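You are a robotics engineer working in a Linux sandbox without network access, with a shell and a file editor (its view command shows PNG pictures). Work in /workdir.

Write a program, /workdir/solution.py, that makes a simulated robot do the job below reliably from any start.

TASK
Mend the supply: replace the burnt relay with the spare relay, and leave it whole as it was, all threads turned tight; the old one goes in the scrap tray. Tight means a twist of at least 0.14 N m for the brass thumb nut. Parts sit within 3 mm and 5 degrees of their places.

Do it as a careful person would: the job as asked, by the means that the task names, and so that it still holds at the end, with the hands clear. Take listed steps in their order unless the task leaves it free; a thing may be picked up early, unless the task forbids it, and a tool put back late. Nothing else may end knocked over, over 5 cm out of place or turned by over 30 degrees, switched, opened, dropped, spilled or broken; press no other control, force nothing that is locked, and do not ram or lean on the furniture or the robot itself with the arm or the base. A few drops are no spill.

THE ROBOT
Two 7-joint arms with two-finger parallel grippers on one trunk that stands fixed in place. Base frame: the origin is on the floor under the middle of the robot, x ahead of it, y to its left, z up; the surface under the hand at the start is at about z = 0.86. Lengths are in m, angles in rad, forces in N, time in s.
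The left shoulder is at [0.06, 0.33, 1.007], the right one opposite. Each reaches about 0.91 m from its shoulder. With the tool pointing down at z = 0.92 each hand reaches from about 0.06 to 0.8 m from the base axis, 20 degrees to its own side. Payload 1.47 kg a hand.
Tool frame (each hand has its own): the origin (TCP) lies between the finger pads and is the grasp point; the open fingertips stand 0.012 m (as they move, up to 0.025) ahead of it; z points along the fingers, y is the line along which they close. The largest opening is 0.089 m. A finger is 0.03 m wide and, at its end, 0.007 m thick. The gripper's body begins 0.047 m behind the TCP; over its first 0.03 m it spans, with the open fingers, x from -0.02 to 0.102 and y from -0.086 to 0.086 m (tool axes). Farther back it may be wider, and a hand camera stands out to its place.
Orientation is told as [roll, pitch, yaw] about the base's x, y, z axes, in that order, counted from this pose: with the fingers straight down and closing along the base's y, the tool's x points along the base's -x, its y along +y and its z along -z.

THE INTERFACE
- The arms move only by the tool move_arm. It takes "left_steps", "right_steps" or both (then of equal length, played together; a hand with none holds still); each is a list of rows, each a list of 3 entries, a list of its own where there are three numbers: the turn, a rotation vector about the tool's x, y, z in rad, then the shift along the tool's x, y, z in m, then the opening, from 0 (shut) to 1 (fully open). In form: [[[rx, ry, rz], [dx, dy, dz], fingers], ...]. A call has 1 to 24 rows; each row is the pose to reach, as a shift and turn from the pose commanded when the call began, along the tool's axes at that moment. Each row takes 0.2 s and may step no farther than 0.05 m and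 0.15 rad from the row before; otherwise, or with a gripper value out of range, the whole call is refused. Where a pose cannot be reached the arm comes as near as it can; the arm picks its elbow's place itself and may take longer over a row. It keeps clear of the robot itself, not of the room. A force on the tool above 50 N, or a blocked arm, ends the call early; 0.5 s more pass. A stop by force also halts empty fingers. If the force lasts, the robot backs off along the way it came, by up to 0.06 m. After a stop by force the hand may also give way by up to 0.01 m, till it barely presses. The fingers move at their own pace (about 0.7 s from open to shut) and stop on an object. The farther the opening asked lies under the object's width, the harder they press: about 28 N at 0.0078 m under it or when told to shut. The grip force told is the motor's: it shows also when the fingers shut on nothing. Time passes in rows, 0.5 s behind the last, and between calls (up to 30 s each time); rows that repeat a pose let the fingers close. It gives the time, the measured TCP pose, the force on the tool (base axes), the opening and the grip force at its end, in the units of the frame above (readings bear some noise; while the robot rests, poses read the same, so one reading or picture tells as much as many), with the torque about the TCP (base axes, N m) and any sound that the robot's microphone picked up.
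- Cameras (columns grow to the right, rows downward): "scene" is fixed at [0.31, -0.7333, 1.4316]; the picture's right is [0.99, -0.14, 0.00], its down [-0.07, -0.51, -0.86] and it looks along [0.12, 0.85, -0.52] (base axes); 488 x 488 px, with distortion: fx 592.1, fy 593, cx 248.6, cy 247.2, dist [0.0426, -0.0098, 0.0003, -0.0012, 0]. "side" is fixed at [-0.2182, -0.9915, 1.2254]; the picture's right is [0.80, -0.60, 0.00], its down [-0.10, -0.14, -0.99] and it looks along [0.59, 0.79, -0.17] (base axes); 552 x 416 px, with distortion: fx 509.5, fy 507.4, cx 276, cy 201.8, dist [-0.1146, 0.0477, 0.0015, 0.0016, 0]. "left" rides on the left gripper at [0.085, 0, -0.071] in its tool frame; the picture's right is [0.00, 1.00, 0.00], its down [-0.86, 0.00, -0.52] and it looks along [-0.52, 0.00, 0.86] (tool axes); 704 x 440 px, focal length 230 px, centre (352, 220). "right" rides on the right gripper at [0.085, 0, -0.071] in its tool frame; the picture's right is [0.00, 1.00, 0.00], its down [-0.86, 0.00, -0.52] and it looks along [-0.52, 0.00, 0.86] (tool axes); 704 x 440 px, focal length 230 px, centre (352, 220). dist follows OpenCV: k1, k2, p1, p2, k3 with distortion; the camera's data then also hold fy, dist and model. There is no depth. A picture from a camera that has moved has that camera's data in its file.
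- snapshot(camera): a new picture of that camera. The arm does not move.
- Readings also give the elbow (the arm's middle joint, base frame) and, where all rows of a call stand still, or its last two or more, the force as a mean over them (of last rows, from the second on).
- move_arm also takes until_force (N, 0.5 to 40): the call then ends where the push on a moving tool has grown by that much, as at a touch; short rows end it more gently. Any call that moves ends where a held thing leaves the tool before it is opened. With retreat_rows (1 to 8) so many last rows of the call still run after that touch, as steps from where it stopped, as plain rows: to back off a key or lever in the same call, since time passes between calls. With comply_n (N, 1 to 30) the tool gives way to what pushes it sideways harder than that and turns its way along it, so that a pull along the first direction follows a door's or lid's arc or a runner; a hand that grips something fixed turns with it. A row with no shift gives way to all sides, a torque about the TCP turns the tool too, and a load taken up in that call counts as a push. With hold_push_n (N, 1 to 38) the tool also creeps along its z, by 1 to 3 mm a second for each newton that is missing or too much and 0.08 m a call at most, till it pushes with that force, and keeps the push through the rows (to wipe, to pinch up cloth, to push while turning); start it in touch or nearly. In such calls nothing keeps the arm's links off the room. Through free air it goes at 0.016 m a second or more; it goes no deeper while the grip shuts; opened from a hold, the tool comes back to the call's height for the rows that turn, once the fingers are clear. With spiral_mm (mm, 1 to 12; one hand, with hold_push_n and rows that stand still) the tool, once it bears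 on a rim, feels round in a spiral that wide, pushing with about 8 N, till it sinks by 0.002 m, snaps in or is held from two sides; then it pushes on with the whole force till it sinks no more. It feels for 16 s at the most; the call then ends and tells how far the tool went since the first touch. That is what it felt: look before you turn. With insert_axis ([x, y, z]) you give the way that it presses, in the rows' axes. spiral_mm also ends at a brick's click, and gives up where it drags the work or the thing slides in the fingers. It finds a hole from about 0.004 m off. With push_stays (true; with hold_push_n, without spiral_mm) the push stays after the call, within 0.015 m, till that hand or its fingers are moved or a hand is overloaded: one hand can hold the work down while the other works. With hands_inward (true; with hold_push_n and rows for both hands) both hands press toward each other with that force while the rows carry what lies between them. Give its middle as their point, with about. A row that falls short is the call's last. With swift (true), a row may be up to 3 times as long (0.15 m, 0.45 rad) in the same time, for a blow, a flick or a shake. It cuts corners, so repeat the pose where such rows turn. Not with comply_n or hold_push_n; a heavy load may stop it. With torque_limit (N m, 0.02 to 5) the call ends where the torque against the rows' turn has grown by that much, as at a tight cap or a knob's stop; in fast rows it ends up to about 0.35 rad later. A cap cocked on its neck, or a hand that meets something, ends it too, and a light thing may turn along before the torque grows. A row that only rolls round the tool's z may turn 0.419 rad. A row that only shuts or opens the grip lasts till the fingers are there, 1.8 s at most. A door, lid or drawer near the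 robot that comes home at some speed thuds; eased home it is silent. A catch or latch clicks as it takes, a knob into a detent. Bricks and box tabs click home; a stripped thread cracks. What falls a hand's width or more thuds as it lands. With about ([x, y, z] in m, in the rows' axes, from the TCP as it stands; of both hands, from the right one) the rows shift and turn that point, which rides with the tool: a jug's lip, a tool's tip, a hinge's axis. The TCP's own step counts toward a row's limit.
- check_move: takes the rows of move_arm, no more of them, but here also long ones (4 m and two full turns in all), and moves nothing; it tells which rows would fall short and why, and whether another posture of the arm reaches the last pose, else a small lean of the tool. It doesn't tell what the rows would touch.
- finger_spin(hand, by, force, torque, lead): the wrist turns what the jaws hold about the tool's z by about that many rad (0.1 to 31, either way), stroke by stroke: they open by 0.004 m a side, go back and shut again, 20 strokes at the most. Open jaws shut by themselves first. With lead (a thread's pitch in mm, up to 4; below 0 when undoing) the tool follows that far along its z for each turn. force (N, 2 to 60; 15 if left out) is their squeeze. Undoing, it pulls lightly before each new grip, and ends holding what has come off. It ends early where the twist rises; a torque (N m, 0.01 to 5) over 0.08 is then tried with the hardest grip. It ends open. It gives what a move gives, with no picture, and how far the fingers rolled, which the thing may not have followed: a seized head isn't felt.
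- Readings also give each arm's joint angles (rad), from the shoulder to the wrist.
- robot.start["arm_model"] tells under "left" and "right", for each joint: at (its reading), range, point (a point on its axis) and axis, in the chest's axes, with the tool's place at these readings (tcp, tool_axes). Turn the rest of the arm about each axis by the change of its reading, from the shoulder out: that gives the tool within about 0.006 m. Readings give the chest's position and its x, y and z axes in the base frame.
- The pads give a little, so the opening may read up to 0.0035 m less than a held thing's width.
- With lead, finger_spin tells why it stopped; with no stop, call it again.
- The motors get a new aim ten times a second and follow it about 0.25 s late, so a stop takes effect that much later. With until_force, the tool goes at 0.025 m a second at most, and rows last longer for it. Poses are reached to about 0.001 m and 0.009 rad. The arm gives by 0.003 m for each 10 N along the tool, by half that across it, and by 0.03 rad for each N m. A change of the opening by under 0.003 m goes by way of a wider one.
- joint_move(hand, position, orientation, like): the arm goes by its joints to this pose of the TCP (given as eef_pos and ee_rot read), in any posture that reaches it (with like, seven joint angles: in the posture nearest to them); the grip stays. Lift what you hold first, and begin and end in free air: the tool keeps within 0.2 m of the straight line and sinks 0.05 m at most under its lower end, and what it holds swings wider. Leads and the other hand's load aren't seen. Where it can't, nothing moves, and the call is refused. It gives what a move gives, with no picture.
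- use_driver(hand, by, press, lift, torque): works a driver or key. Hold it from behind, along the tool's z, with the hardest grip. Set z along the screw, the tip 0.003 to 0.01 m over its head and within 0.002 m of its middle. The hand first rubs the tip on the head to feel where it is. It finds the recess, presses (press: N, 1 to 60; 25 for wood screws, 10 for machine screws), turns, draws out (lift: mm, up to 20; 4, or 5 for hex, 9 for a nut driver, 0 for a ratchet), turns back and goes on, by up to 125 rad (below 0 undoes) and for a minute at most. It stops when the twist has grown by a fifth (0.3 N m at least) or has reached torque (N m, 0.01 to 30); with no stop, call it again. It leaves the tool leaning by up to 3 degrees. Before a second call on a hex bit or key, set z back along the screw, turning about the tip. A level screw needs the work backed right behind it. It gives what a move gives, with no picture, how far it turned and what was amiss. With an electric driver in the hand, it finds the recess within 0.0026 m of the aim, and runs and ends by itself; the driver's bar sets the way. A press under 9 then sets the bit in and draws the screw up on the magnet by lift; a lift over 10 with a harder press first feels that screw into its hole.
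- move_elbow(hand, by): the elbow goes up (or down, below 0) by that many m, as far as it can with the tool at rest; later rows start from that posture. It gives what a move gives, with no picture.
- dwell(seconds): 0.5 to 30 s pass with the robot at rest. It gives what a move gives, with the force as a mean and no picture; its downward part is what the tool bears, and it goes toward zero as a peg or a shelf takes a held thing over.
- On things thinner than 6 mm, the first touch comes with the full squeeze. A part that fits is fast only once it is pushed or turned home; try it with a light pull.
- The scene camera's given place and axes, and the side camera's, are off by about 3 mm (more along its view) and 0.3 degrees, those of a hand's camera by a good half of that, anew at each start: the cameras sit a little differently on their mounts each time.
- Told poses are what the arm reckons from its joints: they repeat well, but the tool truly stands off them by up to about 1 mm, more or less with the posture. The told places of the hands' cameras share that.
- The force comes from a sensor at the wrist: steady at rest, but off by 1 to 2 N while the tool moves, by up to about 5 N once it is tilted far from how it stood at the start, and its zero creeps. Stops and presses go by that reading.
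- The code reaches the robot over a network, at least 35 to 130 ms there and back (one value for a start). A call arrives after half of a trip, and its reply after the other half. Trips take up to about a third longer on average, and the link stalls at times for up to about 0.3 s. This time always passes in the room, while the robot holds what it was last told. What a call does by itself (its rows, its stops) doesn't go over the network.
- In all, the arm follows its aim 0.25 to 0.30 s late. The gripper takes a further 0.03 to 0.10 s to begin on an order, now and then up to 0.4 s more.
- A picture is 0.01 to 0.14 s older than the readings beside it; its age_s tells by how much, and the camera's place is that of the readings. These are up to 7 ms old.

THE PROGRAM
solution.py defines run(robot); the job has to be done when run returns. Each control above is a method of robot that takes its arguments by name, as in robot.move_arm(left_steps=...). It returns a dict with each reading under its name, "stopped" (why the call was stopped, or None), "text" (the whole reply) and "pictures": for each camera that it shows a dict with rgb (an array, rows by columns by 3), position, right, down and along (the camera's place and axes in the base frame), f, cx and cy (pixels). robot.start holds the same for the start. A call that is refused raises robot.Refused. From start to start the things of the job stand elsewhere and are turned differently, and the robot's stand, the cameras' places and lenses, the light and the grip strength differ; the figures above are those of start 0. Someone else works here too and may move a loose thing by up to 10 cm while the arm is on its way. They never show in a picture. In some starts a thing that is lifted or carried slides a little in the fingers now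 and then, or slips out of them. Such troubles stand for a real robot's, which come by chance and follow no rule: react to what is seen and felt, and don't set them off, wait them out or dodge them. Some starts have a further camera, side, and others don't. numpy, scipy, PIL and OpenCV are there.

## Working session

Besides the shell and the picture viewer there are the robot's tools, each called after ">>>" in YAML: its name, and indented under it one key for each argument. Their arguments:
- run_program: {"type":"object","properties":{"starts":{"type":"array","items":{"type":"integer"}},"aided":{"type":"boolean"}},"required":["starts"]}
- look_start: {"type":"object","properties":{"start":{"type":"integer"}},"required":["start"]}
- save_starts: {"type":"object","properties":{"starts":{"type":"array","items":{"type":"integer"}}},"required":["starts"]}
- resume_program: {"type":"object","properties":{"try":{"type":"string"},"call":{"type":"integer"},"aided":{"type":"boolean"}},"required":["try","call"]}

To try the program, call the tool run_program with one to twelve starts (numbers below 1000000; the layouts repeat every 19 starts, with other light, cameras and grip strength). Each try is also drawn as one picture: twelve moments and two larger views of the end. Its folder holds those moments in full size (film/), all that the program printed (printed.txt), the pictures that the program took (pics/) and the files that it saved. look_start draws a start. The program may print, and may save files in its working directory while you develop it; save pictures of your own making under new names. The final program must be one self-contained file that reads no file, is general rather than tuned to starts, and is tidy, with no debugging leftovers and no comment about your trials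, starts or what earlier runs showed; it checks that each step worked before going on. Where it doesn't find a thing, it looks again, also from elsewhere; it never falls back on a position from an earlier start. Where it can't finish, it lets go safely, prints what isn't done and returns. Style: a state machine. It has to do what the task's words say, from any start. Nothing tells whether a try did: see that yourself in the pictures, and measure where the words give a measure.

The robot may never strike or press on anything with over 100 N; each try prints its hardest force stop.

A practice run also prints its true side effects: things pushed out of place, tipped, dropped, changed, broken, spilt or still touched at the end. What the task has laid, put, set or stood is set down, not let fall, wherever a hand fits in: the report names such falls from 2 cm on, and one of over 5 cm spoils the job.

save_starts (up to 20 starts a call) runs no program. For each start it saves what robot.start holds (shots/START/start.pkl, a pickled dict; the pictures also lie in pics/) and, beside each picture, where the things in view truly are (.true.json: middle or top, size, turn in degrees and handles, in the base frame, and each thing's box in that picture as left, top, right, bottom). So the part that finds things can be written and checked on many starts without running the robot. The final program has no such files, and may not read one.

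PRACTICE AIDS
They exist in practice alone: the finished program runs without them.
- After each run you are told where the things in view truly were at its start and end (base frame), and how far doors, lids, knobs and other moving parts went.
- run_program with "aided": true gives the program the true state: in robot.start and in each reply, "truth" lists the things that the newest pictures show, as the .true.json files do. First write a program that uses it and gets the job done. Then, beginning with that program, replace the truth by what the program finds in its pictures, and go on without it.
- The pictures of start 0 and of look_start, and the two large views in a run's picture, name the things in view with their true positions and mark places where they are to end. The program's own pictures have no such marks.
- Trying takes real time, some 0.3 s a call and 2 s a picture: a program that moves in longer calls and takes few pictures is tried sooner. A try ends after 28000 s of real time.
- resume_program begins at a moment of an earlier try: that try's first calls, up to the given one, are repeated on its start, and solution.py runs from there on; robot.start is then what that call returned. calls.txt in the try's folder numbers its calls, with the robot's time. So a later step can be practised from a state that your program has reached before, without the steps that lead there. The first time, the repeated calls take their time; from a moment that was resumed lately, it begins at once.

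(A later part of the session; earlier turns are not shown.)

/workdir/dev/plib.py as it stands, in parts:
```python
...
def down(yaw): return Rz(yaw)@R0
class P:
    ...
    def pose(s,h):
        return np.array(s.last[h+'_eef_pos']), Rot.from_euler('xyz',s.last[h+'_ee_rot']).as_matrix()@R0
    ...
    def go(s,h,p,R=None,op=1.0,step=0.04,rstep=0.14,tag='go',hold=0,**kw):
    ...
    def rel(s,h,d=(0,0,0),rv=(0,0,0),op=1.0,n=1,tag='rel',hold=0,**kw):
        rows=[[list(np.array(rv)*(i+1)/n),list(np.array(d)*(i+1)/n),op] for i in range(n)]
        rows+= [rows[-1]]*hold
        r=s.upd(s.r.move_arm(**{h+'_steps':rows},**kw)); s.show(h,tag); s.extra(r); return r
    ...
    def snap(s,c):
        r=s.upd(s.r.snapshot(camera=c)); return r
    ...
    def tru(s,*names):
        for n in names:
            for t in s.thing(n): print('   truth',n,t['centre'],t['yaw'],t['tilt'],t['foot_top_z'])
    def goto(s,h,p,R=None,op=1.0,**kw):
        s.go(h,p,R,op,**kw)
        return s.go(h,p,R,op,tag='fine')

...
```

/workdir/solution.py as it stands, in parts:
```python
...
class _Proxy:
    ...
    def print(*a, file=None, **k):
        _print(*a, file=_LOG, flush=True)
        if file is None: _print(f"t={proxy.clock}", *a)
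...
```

View /workdir/v/a.png

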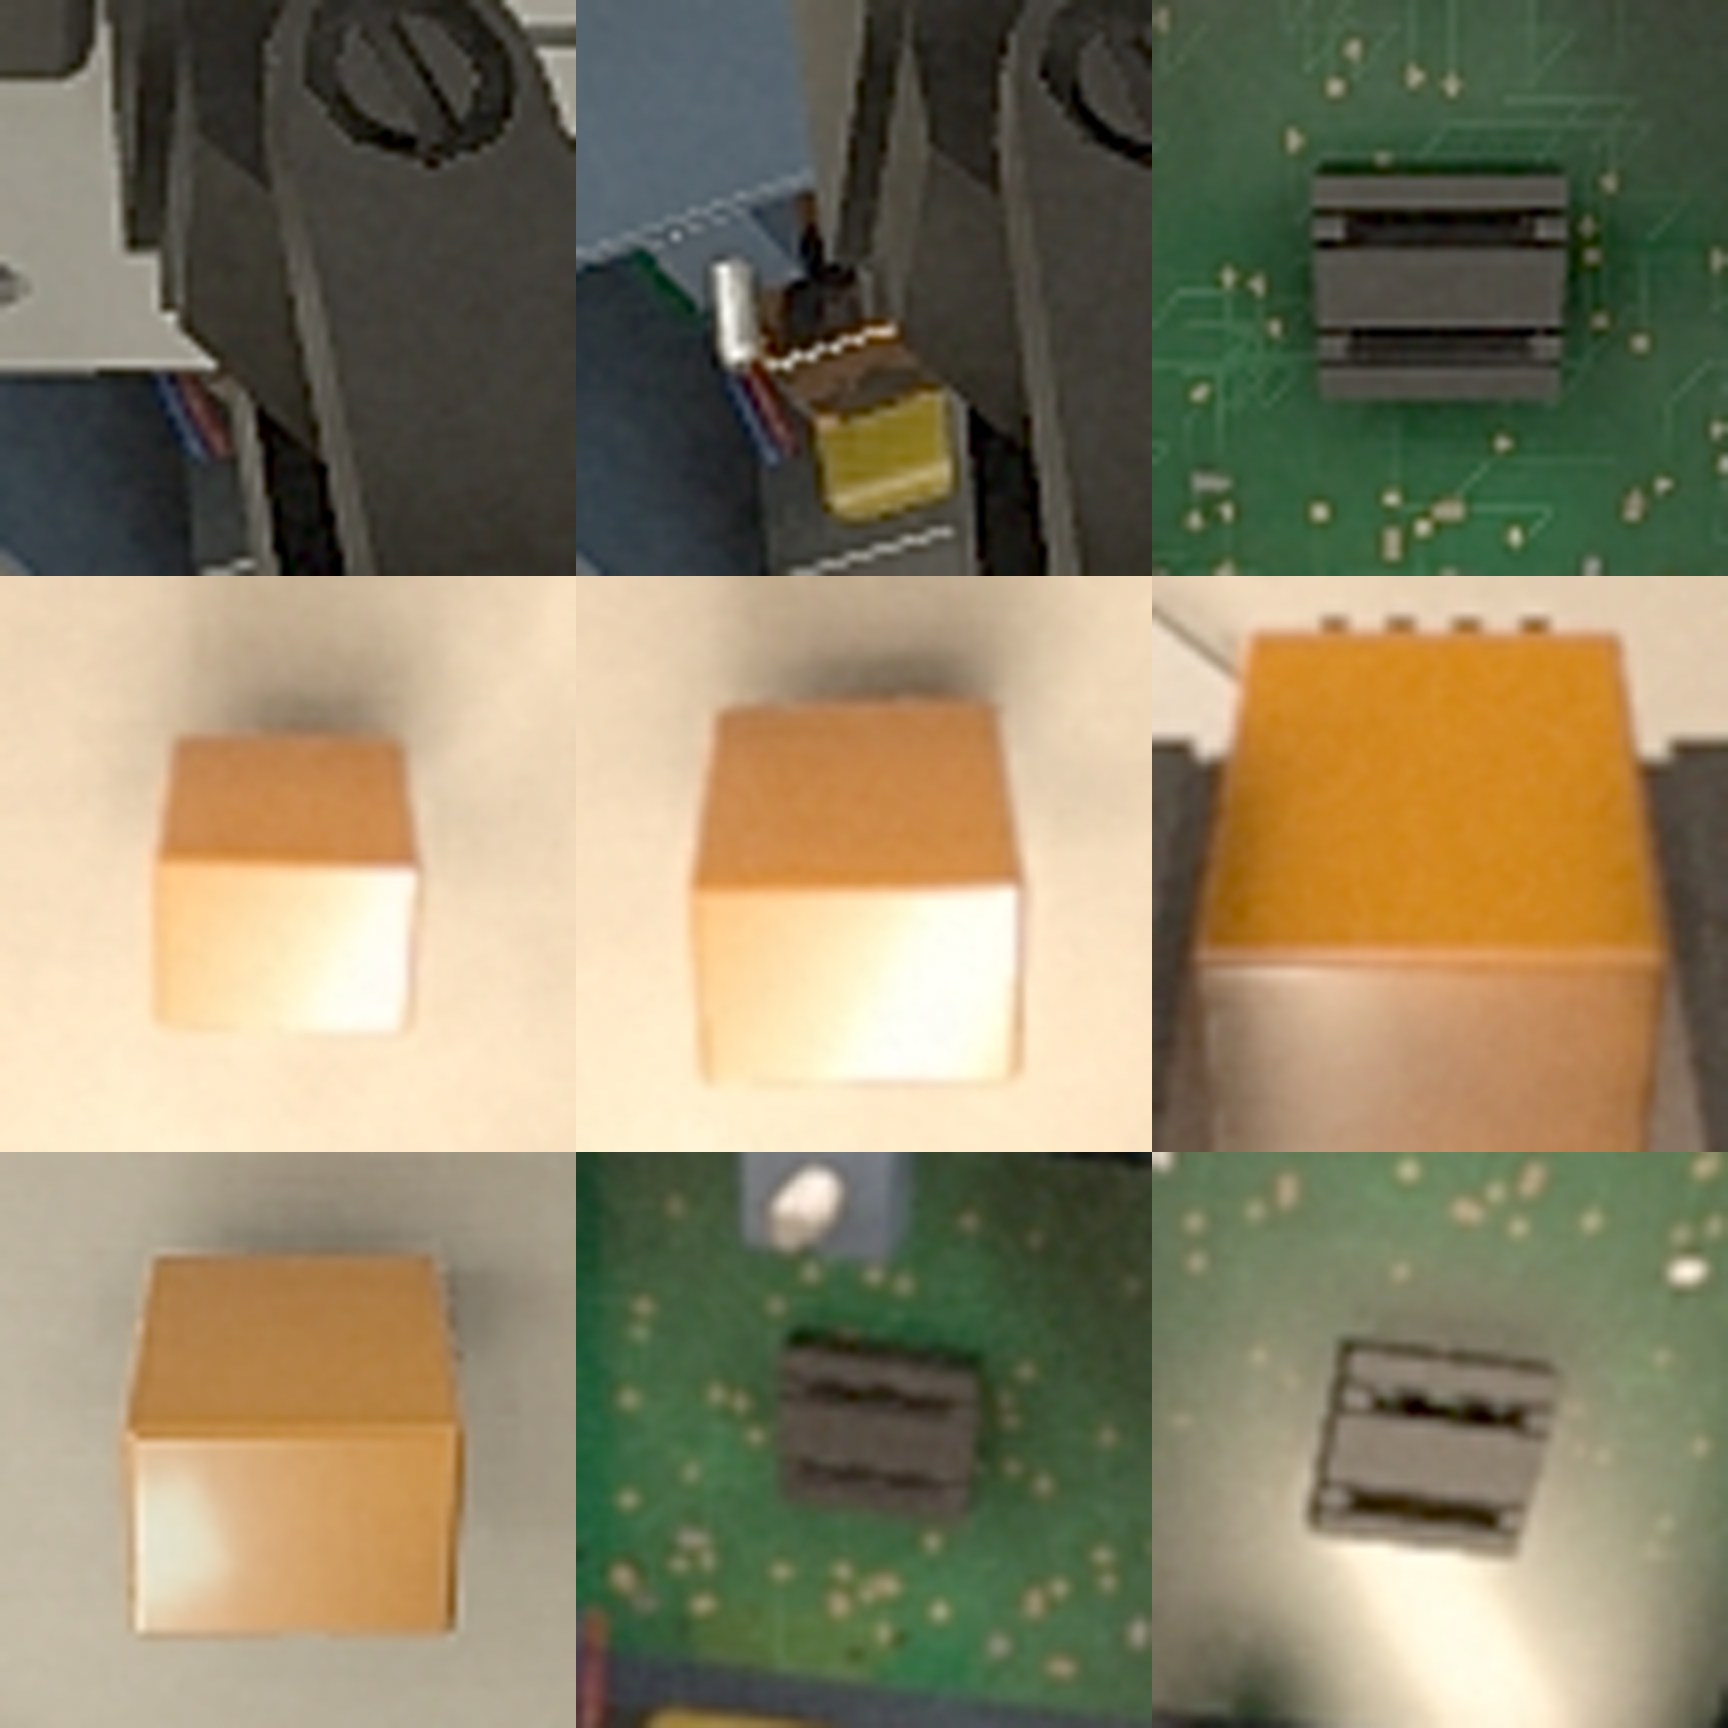

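```bash
cd /workdir && cut -c1-220 runs/008_start0/printed.txt | sed -n 1,110p; sed -n '/def run/,$p' runs/008_start0/solution.py
```

```text
[fine] t=390.1 p=[0.4704, -0.2223, 0.961] r=[-0.002, 0.0, 2.859] F=[-0.1, -0.1, 0.0] M=[0.0, 0.0, 0.02] w=0.044 gf=0.0 q7=0.525
[fine] t=392.0 p=[0.4702, -0.2218, 0.9079] r=[0.007, 0.0, 2.868] F=[-0.1, 0.0, 0.1] M=[0.0, 0.0, 0.02] w=0.044 gf=0.0 q7=0.532
[rel] t=393.8 p=[0.4703, -0.2219, 0.908] r=[0.007, 0.002, 2.868] F=[0.0, -0.1, 0.0] M=[0.0, 0.0, 0.01] w=0.028 gf=28.0 q7=0.532
[rel] t=395.1 p=[0.4695, -0.2221, 0.9875] r=[0.005, 0.003, 2.867] F=[0.0, -0.2, -0.7] M=[0.02, 0.01, 0.02] w=0.028 gf=27.8 q7=0.524
   truth spare relay [0.47, -0.222, 0.961] 164.0 0 [0.94, 0.982]
[fine] t=398.9 p=[0.4864, -0.1088, 0.9875] r=[0.002, 0.002, -1.958] F=[0.0, -0.1, -0.3] M=[0.01, 0.01, 0.02] w=0.028 gf=28.3 q7=-0.702
   truth spare relay [0.486, -0.108, 0.96] -112.0 0 [0.939, 0.981]
OFF (0.003, 0)
[fine] t=401.0 p=[0.4873, -0.1077, 0.9313] r=[-0.001, -0.001, -1.951] F=[-0.2, -0.1, -0.4] M=[0.01, -0.01, 0.02] w=0.028 gf=28.3 q7=-0.698
[touch] t=403.2 p=[0.4874, -0.1071, 0.9278] r=[-0.001, -0.001, -1.951] F=[-0.2, -0.2, 0.4] M=[0.03, -0.02, 0.02] w=0.028 gf=27.8 q7=-0.696 stop=stopped in row 8 (right hand): the force on the tool changed by as much as w
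   truth spare relay [0.487, -0.107, 0.901] -112.0 0 [0.88, 0.922]
[rest] t=404.4 p=[0.4874, -0.1071, 0.9278] r=[-0.001, -0.001, -1.951] F=[-0.3, -0.2, 0.2] M=[0.03, -0.01, 0.02] w=0.028 gf=28.3 q7=-0.698
[go] t=405.5 p=[0.4873, -0.1074, 0.9356] r=[-0.001, -0.001, -1.951] F=[-0.1, -0.1, -0.5] M=[0.01, -0.01, 0.01] w=0.028 gf=27.9 q7=-0.7
OFF (0.002, 0)
[fine] t=407.2 p=[0.4863, -0.1071, 0.9303] r=[-0.002, -0.002, -1.951] F=[0.0, -0.2, -0.3] M=[0.03, -0.01, 0.02] w=0.028 gf=28.1 q7=-0.696
[touch] t=409.4 p=[0.4872, -0.1067, 0.9279] r=[-0.002, -0.002, -1.951] F=[0.2, -0.1, 0.4] M=[0.01, 0.0, 0.02] w=0.028 gf=27.5 q7=-0.696 stop=stopped in row 8 (right hand): the force on the tool changed by as much as was 
   truth spare relay [0.487, -0.106, 0.901] -112.0 0 [0.88, 0.922]
[rest] t=410.6 p=[0.4872, -0.1067, 0.9279] r=[-0.002, -0.002, -1.951] F=[0.0, 0.0, 0.2] M=[0.0, -0.01, 0.02] w=0.028 gf=27.2 q7=-0.696
[go] t=411.7 p=[0.487, -0.1067, 0.9363] r=[-0.002, -0.002, -1.951] F=[0.0, 0.0, -0.6] M=[0.0, 0.01, 0.01] w=0.028 gf=28.0 q7=-0.698
OFF (-0.002, 0)
[fine] t=413.4 p=[0.485, -0.111, 0.9308] r=[-0.002, -0.002, -1.951] F=[-0.1, -0.3, -0.5] M=[0.03, -0.01, 0.01] w=0.028 gf=27.9 q7=-0.703
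[touch] t=416.0 p=[0.4858, -0.11, 0.9262] r=[0.002, 0.009, -1.951] F=[0.8, 1.0, -0.1] M=[0.05, -0.05, 0.02] w=0.028 gf=27.6 q7=-0.709 stop=stopped in row 10 (right hand): the force on the tool changed by as much as was a
   truth spare relay [0.486, -0.109, 0.899] -112.0 1 [0.878, 0.92]
[rest] t=417.3 p=[0.4859, -0.1102, 0.9263] r=[-0.002, 0.012, -1.951] F=[2.9, 2.3, -1.2] M=[0.1, -0.15, 0.02] w=0.028 gf=28.4 q7=-0.714
[go] t=418.3 p=[0.4853, -0.1107, 0.9351] r=[-0.005, 0.007, -1.951] F=[-0.1, -0.1, -0.7] M=[0.01, -0.01, 0.01] w=0.028 gf=28.0 q7=-0.714
OFF (0.001, 0)
[fine] t=420.2 p=[0.4874, -0.1084, 0.9315] r=[-0.005, 0.004, -1.962] F=[-0.1, -0.1, -0.4] M=[0.01, 0.0, 0.02] w=0.028 gf=27.6 q7=-0.696
[touch] t=422.4 p=[0.4868, -0.1091, 0.9266] r=[-0.005, -0.002, -1.962] F=[0.2, -0.4, -0.6] M=[-0.06, -0.02, 0.02] w=0.028 gf=28.2 q7=-0.691 stop=stopped in row 8 (right hand): the force on the tool changed by as much as 
   truth spare relay [0.486, -0.109, 0.9] -113.0 1 [0.879, 0.921]
[rest] t=423.7 p=[0.4868, -0.109, 0.9266] r=[-0.005, -0.006, -1.963] F=[-0.5, -2.6, 0.4] M=[-0.1, 0.04, 0.01] w=0.028 gf=27.9 q7=-0.688
[go] t=424.8 p=[0.4868, -0.1077, 0.9357] r=[-0.004, 0.002, -1.96] F=[0.0, 0.0, -0.3] M=[-0.02, 0.01, 0.02] w=0.028 gf=28.1 q7=-0.695
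OFF (-0.001, 0)
[fine] t=426.5 p=[0.4853, -0.1098, 0.931] r=[0.0, -0.009, -1.96] F=[-0.2, -0.2, -0.4] M=[0.02, -0.02, 0.02] w=0.028 gf=28.1 q7=-0.688
[touch] t=429.0 p=[0.4866, -0.1092, 0.9264] r=[0.0, 0.002, -1.96] F=[0.3, 0.9, 0.1] M=[0.03, -0.03, 0.01] w=0.028 gf=27.5 q7=-0.693 stop=stopped in row 9 (right hand): the force on the tool changed by as much as was aske
   truth spare relay [0.486, -0.109, 0.899] -112.0 0 [0.879, 0.92]
[rest] t=430.2 p=[0.4864, -0.1091, 0.9264] r=[0.005, 0.002, -1.96] F=[2.5, 0.3, -0.5] M=[0.01, -0.14, 0.02] w=0.028 gf=27.7 q7=-0.689
[go] t=431.3 p=[0.4858, -0.1099, 0.9344] r=[0.003, -0.007, -1.959] F=[-0.1, -0.1, -0.7] M=[0.01, 0.0, 0.02] w=0.028 gf=28.4 q7=-0.688
OFF (0, 0.003)
[fine] t=433.0 p=[0.4887, -0.1096, 0.9312] r=[0.002, 0.002, -1.95] F=[-0.1, -0.1, -0.4] M=[0.01, 0.0, 0.02] w=0.028 gf=27.5 q7=-0.705
[touch] t=434.8 p=[0.4886, -0.1106, 0.9277] r=[0.002, 0.002, -1.95] F=[-0.2, 0.1, 0.2] M=[-0.02, -0.01, 0.02] w=0.028 gf=27.8 q7=-0.705 stop=stopped in row 6 (right hand): the force on the tool changed by as much as was 
   truth spare relay [0.488, -0.11, 0.901] -112.0 0 [0.88, 0.922]
[rest] t=436.1 p=[0.4886, -0.1105, 0.9277] r=[0.002, 0.002, -1.95] F=[-0.3, 0.0, 0.2] M=[-0.03, -0.01, 0.02] w=0.028 gf=27.8 q7=-0.705
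[go] t=437.1 p=[0.4888, -0.1102, 0.9355] r=[0.002, 0.002, -1.95] F=[0.0, 0.0, -0.7] M=[-0.01, 0.0, 0.01] w=0.028 gf=28.1 q7=-0.707
OFF (0, -0.003)
[fine] t=438.9 p=[0.484, -0.1086, 0.9313] r=[0.002, 0.002, -1.96] F=[-0.1, -0.2, -0.5] M=[0.02, 0.0, 0.01] w=0.028 gf=27.8 q7=-0.691
[touch] t=441.4 p=[0.4842, -0.1085, 0.9266] r=[0.005, 0.004, -1.958] F=[0.3, 0.0, 0.3] M=[0.0, -0.04, 0.03] w=0.028 gf=27.6 q7=-0.688 stop=stopped in row 9 (right hand): the force on the tool changed by as much as was as
   truth spare relay [0.484, -0.108, 0.9] -112.0 0 [0.879, 0.92]
[rest] t=442.6 p=[0.484, -0.1085, 0.9267] r=[0.009, 0.005, -1.96] F=[2.5, 0.1, -0.3] M=[-0.01, -0.13, 0.02] w=0.028 gf=28.1 q7=-0.686
[go] t=443.7 p=[0.4836, -0.1091, 0.9347] r=[0.005, 0.004, -1.96] F=[0.0, 0.2, -0.5] M=[-0.05, 0.01, 0.01] w=0.028 gf=28.0 q7=-0.689
OFF (0, 0.002)
[fine] t=445.4 p=[0.4881, -0.1093, 0.9314] r=[-0.004, 0.0, -1.958] F=[-0.1, 0.0, -0.2] M=[0.0, -0.02, 0.02] w=0.028 gf=27.8 q7=-0.696
[touch] t=447.6 p=[0.4875, -0.1097, 0.9266] r=[-0.004, 0.0, -1.958] F=[0.3, -0.2, 0.3] M=[0.0, 0.01, 0.03] w=0.028 gf=27.8 q7=-0.696 stop=stopped in row 8 (right hand): the force on the tool changed by as much as was ask
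   truth spare relay [0.487, -0.109, 0.9] -112.0 1 [0.879, 0.921]
[rest] t=448.9 p=[0.4875, -0.1097, 0.9266] r=[-0.004, 0.0, -1.958] F=[0.1, -0.2, 0.0] M=[0.01, 0.01, 0.03] w=0.028 gf=28.2 q7=-0.696
[go] t=449.9 p=[0.4873, -0.1095, 0.9344] r=[-0.004, 0.0, -1.958] F=[0.0, 0.0, -0.5] M=[-0.01, 0.01, 0.01] w=0.028 gf=28.2 q7=-0.698
OFF (0, -0.002)
[fine] t=451.7 p=[0.4843, -0.1078, 0.9312] r=[0.007, -0.007, -1.95] F=[0.0, 0.1, -0.4] M=[-0.02, 0.02, 0.02] w=0.028 gf=27.7 q7=-0.688
[touch] t=454.1 p=[0.4849, -0.1081, 0.9265] r=[0.0, -0.007, -1.951] F=[0.4, 0.2, -0.1] M=[-0.01, -0.02, 0.0] w=0.028 gf=27.7 q7=-0.693 stop=stopped in row 9 (right hand): the force on the tool changed by as much as was a
   truth spare relay [0.484, -0.108, 0.9] -112.0 1 [0.879, 0.92]
[rest] t=455.4 p=[0.4849, -0.1081, 0.9265] r=[0.0, -0.007, -1.95] F=[0.3, 0.2, -0.4] M=[0.0, -0.03, 0.01] w=0.028 gf=27.4 q7=-0.693
[go] t=456.4 p=[0.4843, -0.1082, 0.9345] r=[0.0, -0.007, -1.95] F=[-0.3, 0.1, -0.5] M=[-0.02, -0.03, 0.02] w=0.028 gf=27.7 q7=-0.695
OFF (0, 0.001)
[fine] t=458.1 p=[0.4873, -0.1098, 0.9312] r=[0.005, 0.003, -1.958] F=[0.0, 0.1, -0.4] M=[-0.02, 0.01, 0.02] w=0.028 gf=28.3 q7=-0.693
[touch] t=460.5 p=[0.4872, -0.1097, 0.9268] r=[0.005, 0.003, -1.958] F=[-0.1, 0.2, 0.1] M=[-0.04, 0.0, 0.03] w=0.028 gf=28.3 q7=-0.693 stop=stopped in row 8 (right hand): the force on the tool changed by as much as was a
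   truth spare relay [0.487, -0.109, 0.9] -112.0 0 [0.879, 0.921]
[rest] t=461.7 p=[0.4872, -0.1096, 0.9268] r=[0.005, 0.003, -1.958] F=[-0.3, 0.2, -0.1] M=[-0.04, -0.01, 0.02] w=0.028 gf=27.7 q7=-0.693
[go] t=462.8 p=[0.4869, -0.1098, 0.9349] r=[0.005, 0.003, -1.958] F=[-0.1, 0.0, -0.6] M=[0.0, -0.01, 0.02] w=0.028 gf=27.5 q7=-0.693
OFF (0, -0.001)
[fine] t=464.5 p=[0.4856, -0.1092, 0.9316] r=[-0.003, 0.002, -1.949] F=[0.1, 0.1, -0.2] M=[-0.02, 0.02, 0.02] w=0.028 gf=27.8 q7=-0.705
[touch] t=466.8 p=[0.4855, -0.1089, 0.9266] r=[-0.002, 0.0, -1.949] F=[0.6, 0.0, 0.4] M=[-0.01, -0.03, 0.02] w=0.028 gf=27.7 q7=-0.703 stop=stopped in row 8 (right hand): the force on the tool changed by as much as was a
   truth spare relay [0.485, -0.109, 0.9] -112.0 0 [0.879, 0.92]
[rest] t=468.1 p=[0.4855, -0.1089, 0.9266] r=[-0.002, 0.0, -1.949] F=[0.2, -0.2, 0.2] M=[0.0, 0.0, 0.03] w=0.028 gf=28.1 q7=-0.703
[go] t=469.1 p=[0.4856, -0.1088, 0.9352] r=[-0.003, 0.0, -1.949] F=[0.1, 0.1, -0.5] M=[-0.03, 0.01, 0.02] w=0.028 gf=27.9 q7=-0.705
OFF (0, 0)
[fine] t=470.9 p=[0.4866, -0.1095, 0.9308] r=[-0.003, 0.002, -1.958] F=[-0.3, -0.1, -0.4] M=[0.0, -0.04, 0.02] w=0.028 gf=28.1 q7=-0.696
[touch] t=473.1 p=[0.4866, -0.1092, 0.9266] r=[-0.002, 0.0, -1.958] F=[0.9, 0.0, 0.5] M=[-0.03, 0.01, 0.03] w=0.028 gf=27.7 q7=-0.695 stop=stopped in row 8 (right hand): the force on the tool changed by as much as was as
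   truth spare relay [0.486, -0.109, 0.9] -112.0 0 [0.879, 0.92]
[rest] t=474.4 p=[0.4867, -0.1092, 0.9266] r=[-0.002, 0.0, -1.958] F=[0.4, 0.0, 0.2] M=[-0.04, 0.02, 0.01] w=0.028 gf=27.3 q7=-0.696
[go] t=475.4 p=[0.4862, -0.1096, 0.9341] r=[-0.003, 0.0, -1.958] F=[0.1, 0.1, -0.5] M=[-0.03, 0.02, 0.01] w=0.028 gf=28.1 q7=-0.696
[fine] t=477.2 p=[0.4855, -0.1083, 0.9321] r=[-0.003, 0.0, -1.958] F=[0.1, 0.0, -0.3] M=[0.0, 0.02, 0.02] w=0.028 gf=27.8 q7=-0.693
[touch] t=479.6 p=[0.4862, -0.109, 0.9265] r=[-0.002, 0.0, -1.958] F=[0.3, -0.6, -0.3] M=[-0.05, 0.02, 0.02] w=0.028 gf=28.0 q7=-0.695 stop=stopped in row 9 (right hand): the force on the tool changed by as much as was a
[push] t=480.9 p=[0.4861, -0.1089, 0.9265] r=[0.002, -0.002, -1.96] F=[0.9, -2.3, 1.6] M=[-0.13, -0.03, 0.01] w=0.028 gf=28.2 q7=-0.688
   truth spare relay [0.486, -0.109, 0.9] -112.0 0 [0.879, 0.92]
[push] t=482.2 p=[0.4862, -0.1088, 0.9265] r=[-0.002, -0.003, -1.96] F=[-1.4, -2.8, 4.1] M=[-0.18, 0.07, 0.02] w=0.028 gf=27.9 q7=-0.689
   truth spare relay [0.486, -0.108, 0.9] -112.0 1 [0.879, 0.92]
[push] t=483.4 p=[0.486, -0.109, 0.9264] r=[0.002, 0.0, -1.96] F=[0.0, -1.7, 4.6] M=[-0.14, 0.02, 0.02] w=0.028 gf=28.1 q7=-0.691
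   truth spare relay [0.486, -0.109, 0.9] -112.0 0 [0.879, 0.92]
[push] t=484.7 p=[0.4863, -0.1089, 0.926] r=[-0.002, -0.003, -1.96] F=[-2.4, -3.6, 6.9] M=[-0.18, 0.12, 0.02] w=0.028 gf=27.9 q7=-0.689
   truth spare relay [0.486, -0.109, 0.899] -112.0 1 [0.878, 0.92]
[push] t=486.0 p=[0.4859, -0.109, 0.9257] r=[0.001, 0.0, -1.96] F=[-0.9, -2.3, 7.4] M=[-0.16, 0.09, 0.02] w=0.028 gf=28.1 q7=-0.691
   truth spare relay [0.486, -0.109, 0.899] -112.0 0 [0.878, 0.92]
[push] t=487.2 p=[0.4863, -0.1089, 0.9248] r=[-0.002, -0.003, -1.96] F=[-3.3, -4.1, 9.6] M=[-0.21, 0.18, 0.01] w=0.028 gf=28.0 q7=-0.688
   truth spare relay [0.486, -0.109, 0.898] -112.0 1 [0.877, 0.919]
[push] t=488.5 p=[0.4861, -0.109, 0.9248] r=[0.002, 0.0, -1.96] F=[-2.2, -2.9, 9.9] M=[-0.18, 0.1, 0.02] w=0.028 gf=28.1 q7=-0.689
   truth spare relay [0.486, -0.109, 0.898] -112.0 0 [0.877, 0.919]
[push] t=489.8 p=[0.4862, -0.1089, 0.9244] r=[0.002, -0.002, -1.96] F=[-2.8, -4.5, 11.7] M=[-0.24, 0.16, 0.02] w=0.028 gf=27.4 q7=-0.686
   truth spare relay [0.486, -0.109, 0.897] -112.0 1 [0.877, 0.918]
[push] t=491.0 p=[0.4861, -0.109, 0.9237] r=[0.002, 0.0, -1.96] F=[-2.9, -3.6, 12.6] M=[-0.2, 0.16, 0.03] w=0.028 gf=27.9 q7=-0.689
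   truth spare relay [0.486, -0.109, 0.897] -112.0 0 [0.876, 0.918]
[push] t=492.3 p=[0.4862, -0.1091, 0.9215] r=[0.002, -0.002, -1.96] F=[-3.0, -4.6, 11.4] M=[-0.21, 0.1, 0.02] w=0.028 gf=28.2 q7=-0.686
    > heard: snap
   truth spare relay [0.486, -0.109, 0.894] -112.0 1 [0.873, 0.915]
def run(robot):
    p=P(robot); h='right'
    s=np.array([0.47,-0.222,0.881]); ys=math.radians(164-360)
    p.mv(h,s+[0,0,0.08],ys,op=.5)
    p.mv(h,[s[0],s[1],0.907],ys,op=.5); p.snap(h)
    p.rel(h,op=0,hold=2)
    p.rel(h,d=(0,0,-0.08),op=0,n=3); p.snap(h); p.tru('spare relay')
    b=np.array([0.486,-0.109,0.894]); yaw=math.radians(-112)
    p.mv(h,[b[0],b[1],0.987],yaw,op=0); p.snap(h); p.tru('spare relay')
    R=down(yaw)
    for off in [(0.003,0),(0.002,0),(-0.002,0),(0.001,0),(-0.001,0),(0,0.003),(0,-0.003),(0,0.002),(0,-0.002),(0,0.001),(0,-0.001),(0,0)]:
        q=np.array([b[0],b[1],0.931])+R@np.array([off[0],off[1],0])
        print('OFF',off)
        p.mv(h,q,yaw,op=0)
        p.rel(h,d=(0,0,0.012),n=12,op=0,until_force=5,tag='touch'); p.tru('spare relay')
        p.rel(h,op=0,hold=2,tag='rest')
        p.rel(h,d=(0,0,-0.008),op=0,n=2,tag='go')
    p.mv(h,[b[0],b[1],0.931],yaw,op=0); p.snap(h)
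    p.rel(h,d=(0,0,0.012),n=12,op=0,until_force=5,tag='touch')
    for i in range(10):
        p.rel(h,d=(0,0,0.0012),op=0,hold=2,tag='push'); p.tru('spare relay')
        if p.last[h+'_ft_force'][2]>22: break
    p.snap(h)
```

```bash
cd /workdir && grep -n "hold_push\|until_force': 3" runs/015_start12/log.txt | cut -c1-250 | tail -16
```

```text
208:  184 t=311.0 move_ l {'until_force': 3.0, 'n': 10, 'rz': -0.0, 'd': [0.0, -0.1, 14.0], 'o': 0.0} p=[0.5472, 0.3312, 0.9109] r=[0.007, -0.002, -0.787] F=[0.5, -0.3, 0.7] M=[0.03, 0.06, 0.0] w=0.028 g=28.1 el=0.3259
253:  228 t=369.0 move_ r {'until_force': 3.0, 'n': 10, 'rz': 0.0, 'd': [-0.1, 0.0, 14.0], 'o': 0.0} p=[0.4388, -0.0287, 0.9074] r=[-0.002, 0.009, 0.002] F=[0.3, 0.3, 0.5] M=[-0.04, 0.03, 0.0] w=0.028 g=28.2
291:  263 t=418.9 move_ l {'until_force': 3.0, 'n': 10, 'rz': 0.0, 'd': [-0.0, 0.0, 14.0], 'o': 0.0} p=[0.6452, 0.0706, 0.9264] r=[-0.002, 0.003, 1.314] F=[1.0, 0.1, 1.0] M=[-0.04, 0.02, 0.01] w=0.028 g=28.6 el=0.2438
293:  264 t=421.6 move_ l {'hold_push_n': 20.0, 'n': 10, 'rz': 0.0, 'd': [0.0, 0.0, 0.0], 'o': 0.0} p=[0.6451, 0.0709, 0.9257] r=[-0.005, 0.004, 1.314] F=[-8.5, 4.3, 19.6] M=[0.15, 0.34, 0.0] w=0.028 g=28.3 el=0.2453
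312:  280 t=440.2 move_ l {'until_force': 3.0, 'n': 10, 'rz': 0.0, 'd': [-0.1, -0.0, 14.0], 'o': 0.0} p=[0.6448, 0.0709, 0.9264] r=[0.003, 0.002, 1.316] F=[1.3, -0.1, -0.2] M=[0.0, -0.03, 0.0] w=0.028 g=28.3 el=0.246
314:  281 t=442.8 move_ l {'hold_push_n': 20.0, 'n': 10, 'rz': 0.0, 'd': [0.0, 0.0, 0.0], 'o': 0.0} p=[0.6449, 0.0706, 0.9257] r=[-0.002, -0.005, 1.314] F=[-8.5, 4.7, 19.7] M=[0.09, 0.36, -0.03] w=0.028 g=28.3 el=0.2462
333:  297 t=460.2 move_ l {'until_force': 3.0, 'n': 10, 'rz': -0.0, 'd': [-0.0, -0.1, 14.0], 'o': 0.0} p=[0.6454, 0.0708, 0.9278] r=[0.003, 0.002, 1.319] F=[0.8, 0.0, -0.1] M=[0.0, 0.03, 0.01] w=0.028 g=28.3 el=0.2441
335:  298 t=463.0 move_ l {'hold_push_n': 20.0, 'n': 10, 'rz': 0.0, 'd': [0.0, 0.0, 0.0], 'o': 0.0} p=[0.645, 0.0706, 0.9256] r=[0.0, 0.0, 1.32] F=[-8.0, 5.5, 19.2] M=[0.2, 0.34, -0.04] w=0.028 g=28.0 el=0.2441
354:  314 t=481.1 move_ l {'until_force': 3.0, 'n': 10, 'rz': -0.0, 'd': [0.0, 0.0, 14.0], 'o': 0.0} p=[0.6449, 0.0707, 0.9265] r=[-0.002, -0.003, 1.309] F=[1.5, -0.4, 0.5] M=[-0.01, 0.04, 0.0] w=0.028 g=27.9 el=0.2458
356:  315 t=483.7 move_ l {'hold_push_n': 20.0, 'n': 10, 'rz': 0.0, 'd': [0.0, 0.0, 0.0], 'o': 0.0} p=[0.645, 0.0706, 0.9255] r=[-0.005, -0.004, 1.309] F=[-8.1, 3.9, 19.0] M=[0.18, 0.36, 0.01] w=0.028 g=27.1 el=0.2458
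373:  329 t=499.6 move_ l {'until_force': 3.0, 'n': 10, 'rz': -0.0, 'd': [0.0, -0.0, 14.0], 'o': 0.0} p=[0.6451, 0.0707, 0.9263] r=[0.0, 0.005, 1.313] F=[1.5, -0.1, 0.2] M=[0.02, 0.01, 0.0] w=0.028 g=27.6 el=0.245
375:  330 t=502.3 move_ l {'hold_push_n': 20.0, 'n': 10, 'rz': 0.0, 'd': [0.0, 0.0, 0.0], 'o': 0.0} p=[0.6452, 0.0709, 0.9257] r=[0.0, 0.005, 1.316] F=[-6.9, 4.9, 19.5] M=[0.22, 0.34, 0.0] w=0.028 g=28.1 el=0.2453
394:  346 t=520.0 move_ l {'until_force': 3.0, 'n': 10, 'rz': -0.0, 'd': [0.0, -0.1, 14.0], 'o': 0.0} p=[0.645, 0.0707, 0.9266] r=[0.005, -0.003, 1.314] F=[1.3, -0.2, 0.7] M=[0.0, 0.09, 0.01] w=0.028 g=28.0 el=0.2459
396:  347 t=522.6 move_ l {'hold_push_n': 20.0, 'n': 10, 'rz': 0.0, 'd': [0.0, 0.0, 0.0], 'o': 0.0} p=[0.6449, 0.0705, 0.9253] r=[-0.002, -0.001, 1.315] F=[-6.2, 3.7, 19.6] M=[0.17, 0.32, -0.01] w=0.028 g=28.5 el=0.247
415:  363 t=542.4 move_ l {'until_force': 3.0, 'n': 10, 'rz': -0.0, 'd': [0.0, -0.2, 14.0], 'o': 0.0} p=[0.6455, 0.0698, 0.926] r=[0.011, 0.0, 1.314] F=[0.1, 0.5, 0.9] M=[0.07, 0.08, 0.0] w=0.028 g=27.8 el=0.2429
417:  364 t=545.0 move_ l {'hold_push_n': 20.0, 'n': 10, 'rz': 0.0, 'd': [0.0, 0.0, 0.0], 'o': 0.0} p=[0.6453, 0.0699, 0.9255] r=[0.007, 0.0, 1.312] F=[-8.7, 4.5, 20.1] M=[0.2, 0.38, -0.05] w=0.028 g=27.6 el=0.2439
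```

```bash
cd /workdir && sed -n 296,308p runs/015_start12/calls.txt | cut -c1-200; cat dev/plib.py
```

```text
296 458.9 s move_arm
297 460.2 s move_arm
298 463.0 s move_arm
299 463.8 s move_arm
300 465.6 s move_arm
301 467.0 s move_arm
302 468.1 s joint_move
303 469.2 s dwell
304 469.3 s snapshot
305 470.5 s dwell
306 470.6 s snapshot
307 471.7 s move_arm
308 474.9 s move_arm
import numpy as np, math, pickle, os, sys, time
from scipy.spatial.transform import Rotation as Rot
R0=np.diag([-1.,1,-1])
def Rz(a): return Rot.from_euler('z',a).as_matrix()
def down(yaw): return Rz(yaw)@R0
class P:
    def __init__(s,robot):
        s.r=robot; s.last=robot.start; s.truth={}; s.n=0
        s.upd(robot.start)
    def upd(s,r):
        s.last={**s.last,**r}
        if 'truth' in r: s.tr=r['truth']
        return r
    def pose(s,h):
        return np.array(s.last[h+'_eef_pos']), Rot.from_euler('xyz',s.last[h+'_ee_rot']).as_matrix()@R0
    def show(s,h,tag,r=None):
        l=s.last
        print(f"[{tag}] t={l['clock']} p={l[h+'_eef_pos']} r={l[h+'_ee_rot']} F={l[h+'_ft_force']} M={l[h+'_moment']} w={l[h+'_gripper_width']} gf={l[h+'_gripper_force']} q7={l[h+'_joint angles'][6]}"+(f" stop={l['stopped'][:90]}" if l['stopped'] else ''))
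    def extra(s,r):
        for ln in r['text'].split('\n'):
            if not any(ln.startswith(k) for k in('clock','left_','right_','chest','left joints','right joints','the left forearm leant','stops so far','stopped in')): print('    >',ln)
    def go(s,h,p,R=None,op=1.0,step=0.04,rstep=0.14,tag='go',hold=0,**kw):
        while True:
            p0,Ra=s.pose(h)
            if R is None: R=Ra
            d=Ra.T@(np.array(p)-p0); rv=Rot.from_matrix(Ra.T@R).as_rotvec()
            n=max(1,int(math.ceil(max(np.linalg.norm(d)/step,np.linalg.norm(rv)/rstep))))
            m=min(n,24-hold)
            rows=[[list(rv*(i+1)/n),list(d*(i+1)/n),op] for i in range(m)]
            rows+= [rows[-1]]*hold
            r=s.upd(s.r.move_arm(**{h+'_steps':rows},**kw))
            (s.show(h,tag) if (r['stopped'] or tag!='go') else 0); s.extra(r)
            if m==n or r['stopped']: return r
    def rel(s,h,d=(0,0,0),rv=(0,0,0),op=1.0,n=1,tag='rel',hold=0,**kw):
        rows=[[list(np.array(rv)*(i+1)/n),list(np.array(d)*(i+1)/n),op] for i in range(n)]
        rows+= [rows[-1]]*hold
        r=s.upd(s.r.move_arm(**{h+'_steps':rows},**kw)); s.show(h,tag); s.extra(r); return r
    def call(s,name,h,**kw):
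        r=s.upd(getattr(s.r,name)(hand=h,**kw)); s.show(h,name); s.extra(r); return r
    def snap(s,c):
        r=s.upd(s.r.snapshot(camera=c)); return r
    def thing(s,name):
        t=s.tr['things'] if isinstance(s.tr,dict) else s.tr
        return [x for x in t if x['name']==name]

    def tru(s,*names):
        for n in names:
            for t in s.thing(n): print('   truth',n,t['centre'],t['yaw'],t['tilt'],t['foot_top_z'])
    def goto(s,h,p,R=None,op=1.0,**kw):
        s.go(h,p,R,op,**kw)
        return s.go(h,p,R,op,tag='fine')

    def yaw(s,h):
        y=s.last[h+'_ee_rot'][2]; q=s.last[h+'_joint angles']
        ref=(-(q[6]+2.6) if h=='right' else q[6]+2.6)
        return y+2*np.pi*round((ref-y)/(2*np.pi))
    def mv(s,h,p,yaw,op=1.0,fine=True,**kw):
        p0,_=s.pose(h); y0=s.yaw(h)
        n=max(1,int(math.ceil(abs(yaw-y0)/2.8)))
        for i in range(n):
            s.go(h,p0+(np.array(p)-p0)*(i+1)/n,down(y0+(yaw-y0)*(i+1)/n),op,**kw)
        if fine: s.go(h,p,down(yaw),op,tag='fine')
```

```bash
cd /workdir && cat dev/plib.py > solution.py && cat >> solution.py <<'E'

def run(robot):
    p=P(robot); h='left'
    def trial(comp,limit):
        p.rel(h,d=(0,0,0.012),n=8,op=0,until_force=3,tag='touch')
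        for i in range(16):
            _,R=p.pose(h); F=np.array(p.last[h+'_ft_force']); Ft=R.T@np.array([F[0],F[1],0])
            p.rel(h,d=(comp*Ft[0],comp*Ft[1],0.001),op=0,hold=1,tag='push'); p.tru('spare relay','bench supply case')
            if p.last[h+'_ft_force'][2]>limit or 'snap' in p.last['text']: break
        return 'snap' in p.last['text']
    p0,R=p.pose(h)
    ok=trial(0.00025,24)
    print('first',ok)
    if ok:
        p.rel(h,d=(0,0,-0.003),op=0,hold=1,tag='pull');
        for i in range(8): p.rel(h,d=(0,0,-0.001),op=0,hold=1,tag='pull')
    p.rel(h,d=(0,0,-0.02),n=4,op=0)
    p.go(h,[p0[0],p0[1],1.0],down(1.312),op=0)
    p.snap(h)
    for y in (0.3,-0.7,-1.312-0.5176):
        p.go(h,[p0[0],p0[1],1.0],down(y),op=0)
    p.snap(h); p.tru('spare relay')
    p.goto(h,[0.6445,0.0704,0.94],down(1.312-np.pi),op=0)
    p.goto(h,[0.6445,0.0704,0.931],down(1.312-np.pi),op=0); p.tru('spare relay')
    print('second',trial(0.00025,24))
E
```

```text
(no output)
```

>>> resume_program:
  try: "015_start12"
  call: 262
  aided: true

```text
start 12: the program ran to its end; ended at 467 s after 45 calls; force stops 0; side effects: ps relay is still touched; picture: runs/016_start12/film.png
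truly, at the start (base frame, m): bench supply case middle [0.645, 0.107, 0.898], turned -105.0 degrees; supply cover middle [0.653, 0.105, 0.935], turned -105.0 degrees; spare relay middle [0.628, -0.198, 0.881], turned -42.0 degrees; brass thumb nut middle [0.675, 0.188, 0.933], turned -105.0 degrees; brass thumb nut middle [0.631, 0.022, 0.933], turned -105.0 degrees; scrap top [0.549, 0.33, 0.864], turned -90.0 degrees; scrap tray middle [0.549, 0.33, 0.875], turned -90.0 degrees
truly, at the end (base frame, m): bench supply case middle [0.645, 0.107, 0.898], turned -105.0 degrees; supply cover middle [0.533, -0.11, 0.871], turned -135.0 degrees; spare relay middle [0.644, 0.071, 0.945], turned -47.0 degrees; brass thumb nut middle [0.502, 0.178, 0.866], turned 28.0 degrees; brass thumb nut middle [0.469, 0.05, 0.866], turned 48.0 degrees; burnt relay middle [0.548, 0.331, 0.885], turned 135.0 degrees; scrap top [0.549, 0.33, 0.864], turned -90.0 degrees; supply leaflet middle [0.9, 0.148, 0.993], turned -100.0 degrees; scrap tray middle [0.549, 0.33, 0.875], turned -90.0 degrees
975]
   truth bench supply case [0.645, 0.107, 0.898] -105.0 0 [0.86, 0.937]
[push] t=458.9 p=[0.6447, 0.0701, 0.9798] r=[0.0, 0.004, -0.819] F=[0.3, 0.1, 0.1] M=[-0.01, 0.05, 0.0] w=0.028 gf=28.1 q7=-3.046
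   truth spare relay [0.644, 0.071, 0.953] -47.0 0 [0.932, 0.974]
   truth bench supply case [0.645, 0.107, 0.898] -105.0 0 [0.86, 0.937]
[push] t=459.9 p=[0.6446, 0.0702, 0.9785] r=[0.0, 0.004, -0.819] F=[0.3, 0.1, 0.1] M=[-0.01, 0.04, 0.01] w=0.028 gf=27.9 q7=-3.044
   truth spare relay [0.644, 0.071, 0.952] -47.0 0 [0.931, 0.973]
   truth bench supply case [0.645, 0.107, 0.898] -105.0 0 [0.86, 0.937]
[push] t=461.0 p=[0.6447, 0.0704, 0.9775] r=[0.0, 0.004, -0.819] F=[0.4, -0.1, 0.0] M=[0.01, 0.06, 0.0] w=0.028 gf=28.2 q7=-3.042
   truth spare relay [0.644, 0.071, 0.951] -47.0 0 [0.93, 0.971]
   truth bench supply case [0.645, 0.107, 0.898] -105.0 0 [0.86, 0.937]
[push] t=462.0 p=[0.6447, 0.0703, 0.9776] r=[0.0, 0.004, -0.819] F=[0.3, 0.1, 0.1] M=[-0.01, 0.05, 0.0] w=0.028 gf=27.7 q7=-3.042
   truth spare relay [0.644, 0.071, 0.951] -47.0 0 [0.93, 0.972]
   truth bench supply case [0.645, 0.107, 0.898] -105.0 0 [0.86, 0.937]
[push] t=463.1 p=[0.6447, 0.0702, 0.9763] r=[0.0, 0.004, -0.819] F=[0.3, -0.1, 0.2] M=[0.01, 0.05, 0.01] w=0.028 gf=27.9 q7=-3.042
   truth spare relay [0.644, 0.071, 0.95] -47.0 0 [0.929, 0.97]
   truth bench supply case [0.645, 0.107, 0.898] -105.0 0 [0.86, 0.937]
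[push] t=464.1 p=[0.6446, 0.0701, 0.9751] r=[0.0, 0.004, -0.819] F=[0.3, -0.1, 0.1] M=[0.02, 0.04, 0.0] w=0.028 gf=28.0 q7=-3.04
   truth spare relay [0.644, 0.071, 0.948] -47.0 0 [0.928, 0.969]
   truth bench supply case [0.645, 0.107, 0.898] -105.0 0 [0.86, 0.937]
[push] t=465.1 p=[0.6446, 0.0702, 0.9738] r=[0.0, 0.004, -0.819] F=[0.4, 0.0, -0.1] M=[0.0, 0.06, 0.01] w=0.028 gf=28.0 q7=-3.039
   truth spare relay [0.644, 0.071, 0.947] -47.0 0 [0.926, 0.968]
   truth bench supply case [0.645, 0.107, 0.898] -105.0 0 [0.86, 0.937]
[push] t=466.2 p=[0.6446, 0.0702, 0.973] r=[0.0, 0.004, -0.819] F=[0.4, 0.2, 0.0] M=[-0.02, 0.06, 0.02] w=0.028 gf=28.1 q7=-3.039
   truth spare relay [0.644, 0.071, 0.946] -47.0 0 [0.925, 0.967]
   truth bench supply case [0.645, 0.107, 0.898] -105.0 0 [0.86, 0.937]
[push] t=467.2 p=[0.6447, 0.0702, 0.9718] r=[0.0, 0.004, -0.819] F=[0.3, 0.2, 0.1] M=[-0.03, 0.05, 0.01] w=0.028 gf=27.8 q7=-3.037
   truth spare relay [0.644, 0.071, 0.945] -47.0 0 [0.924, 0.966]
   truth bench supply case [0.645, 0.107, 0.898] -105.0 0 [0.86, 0.937]
second False
```

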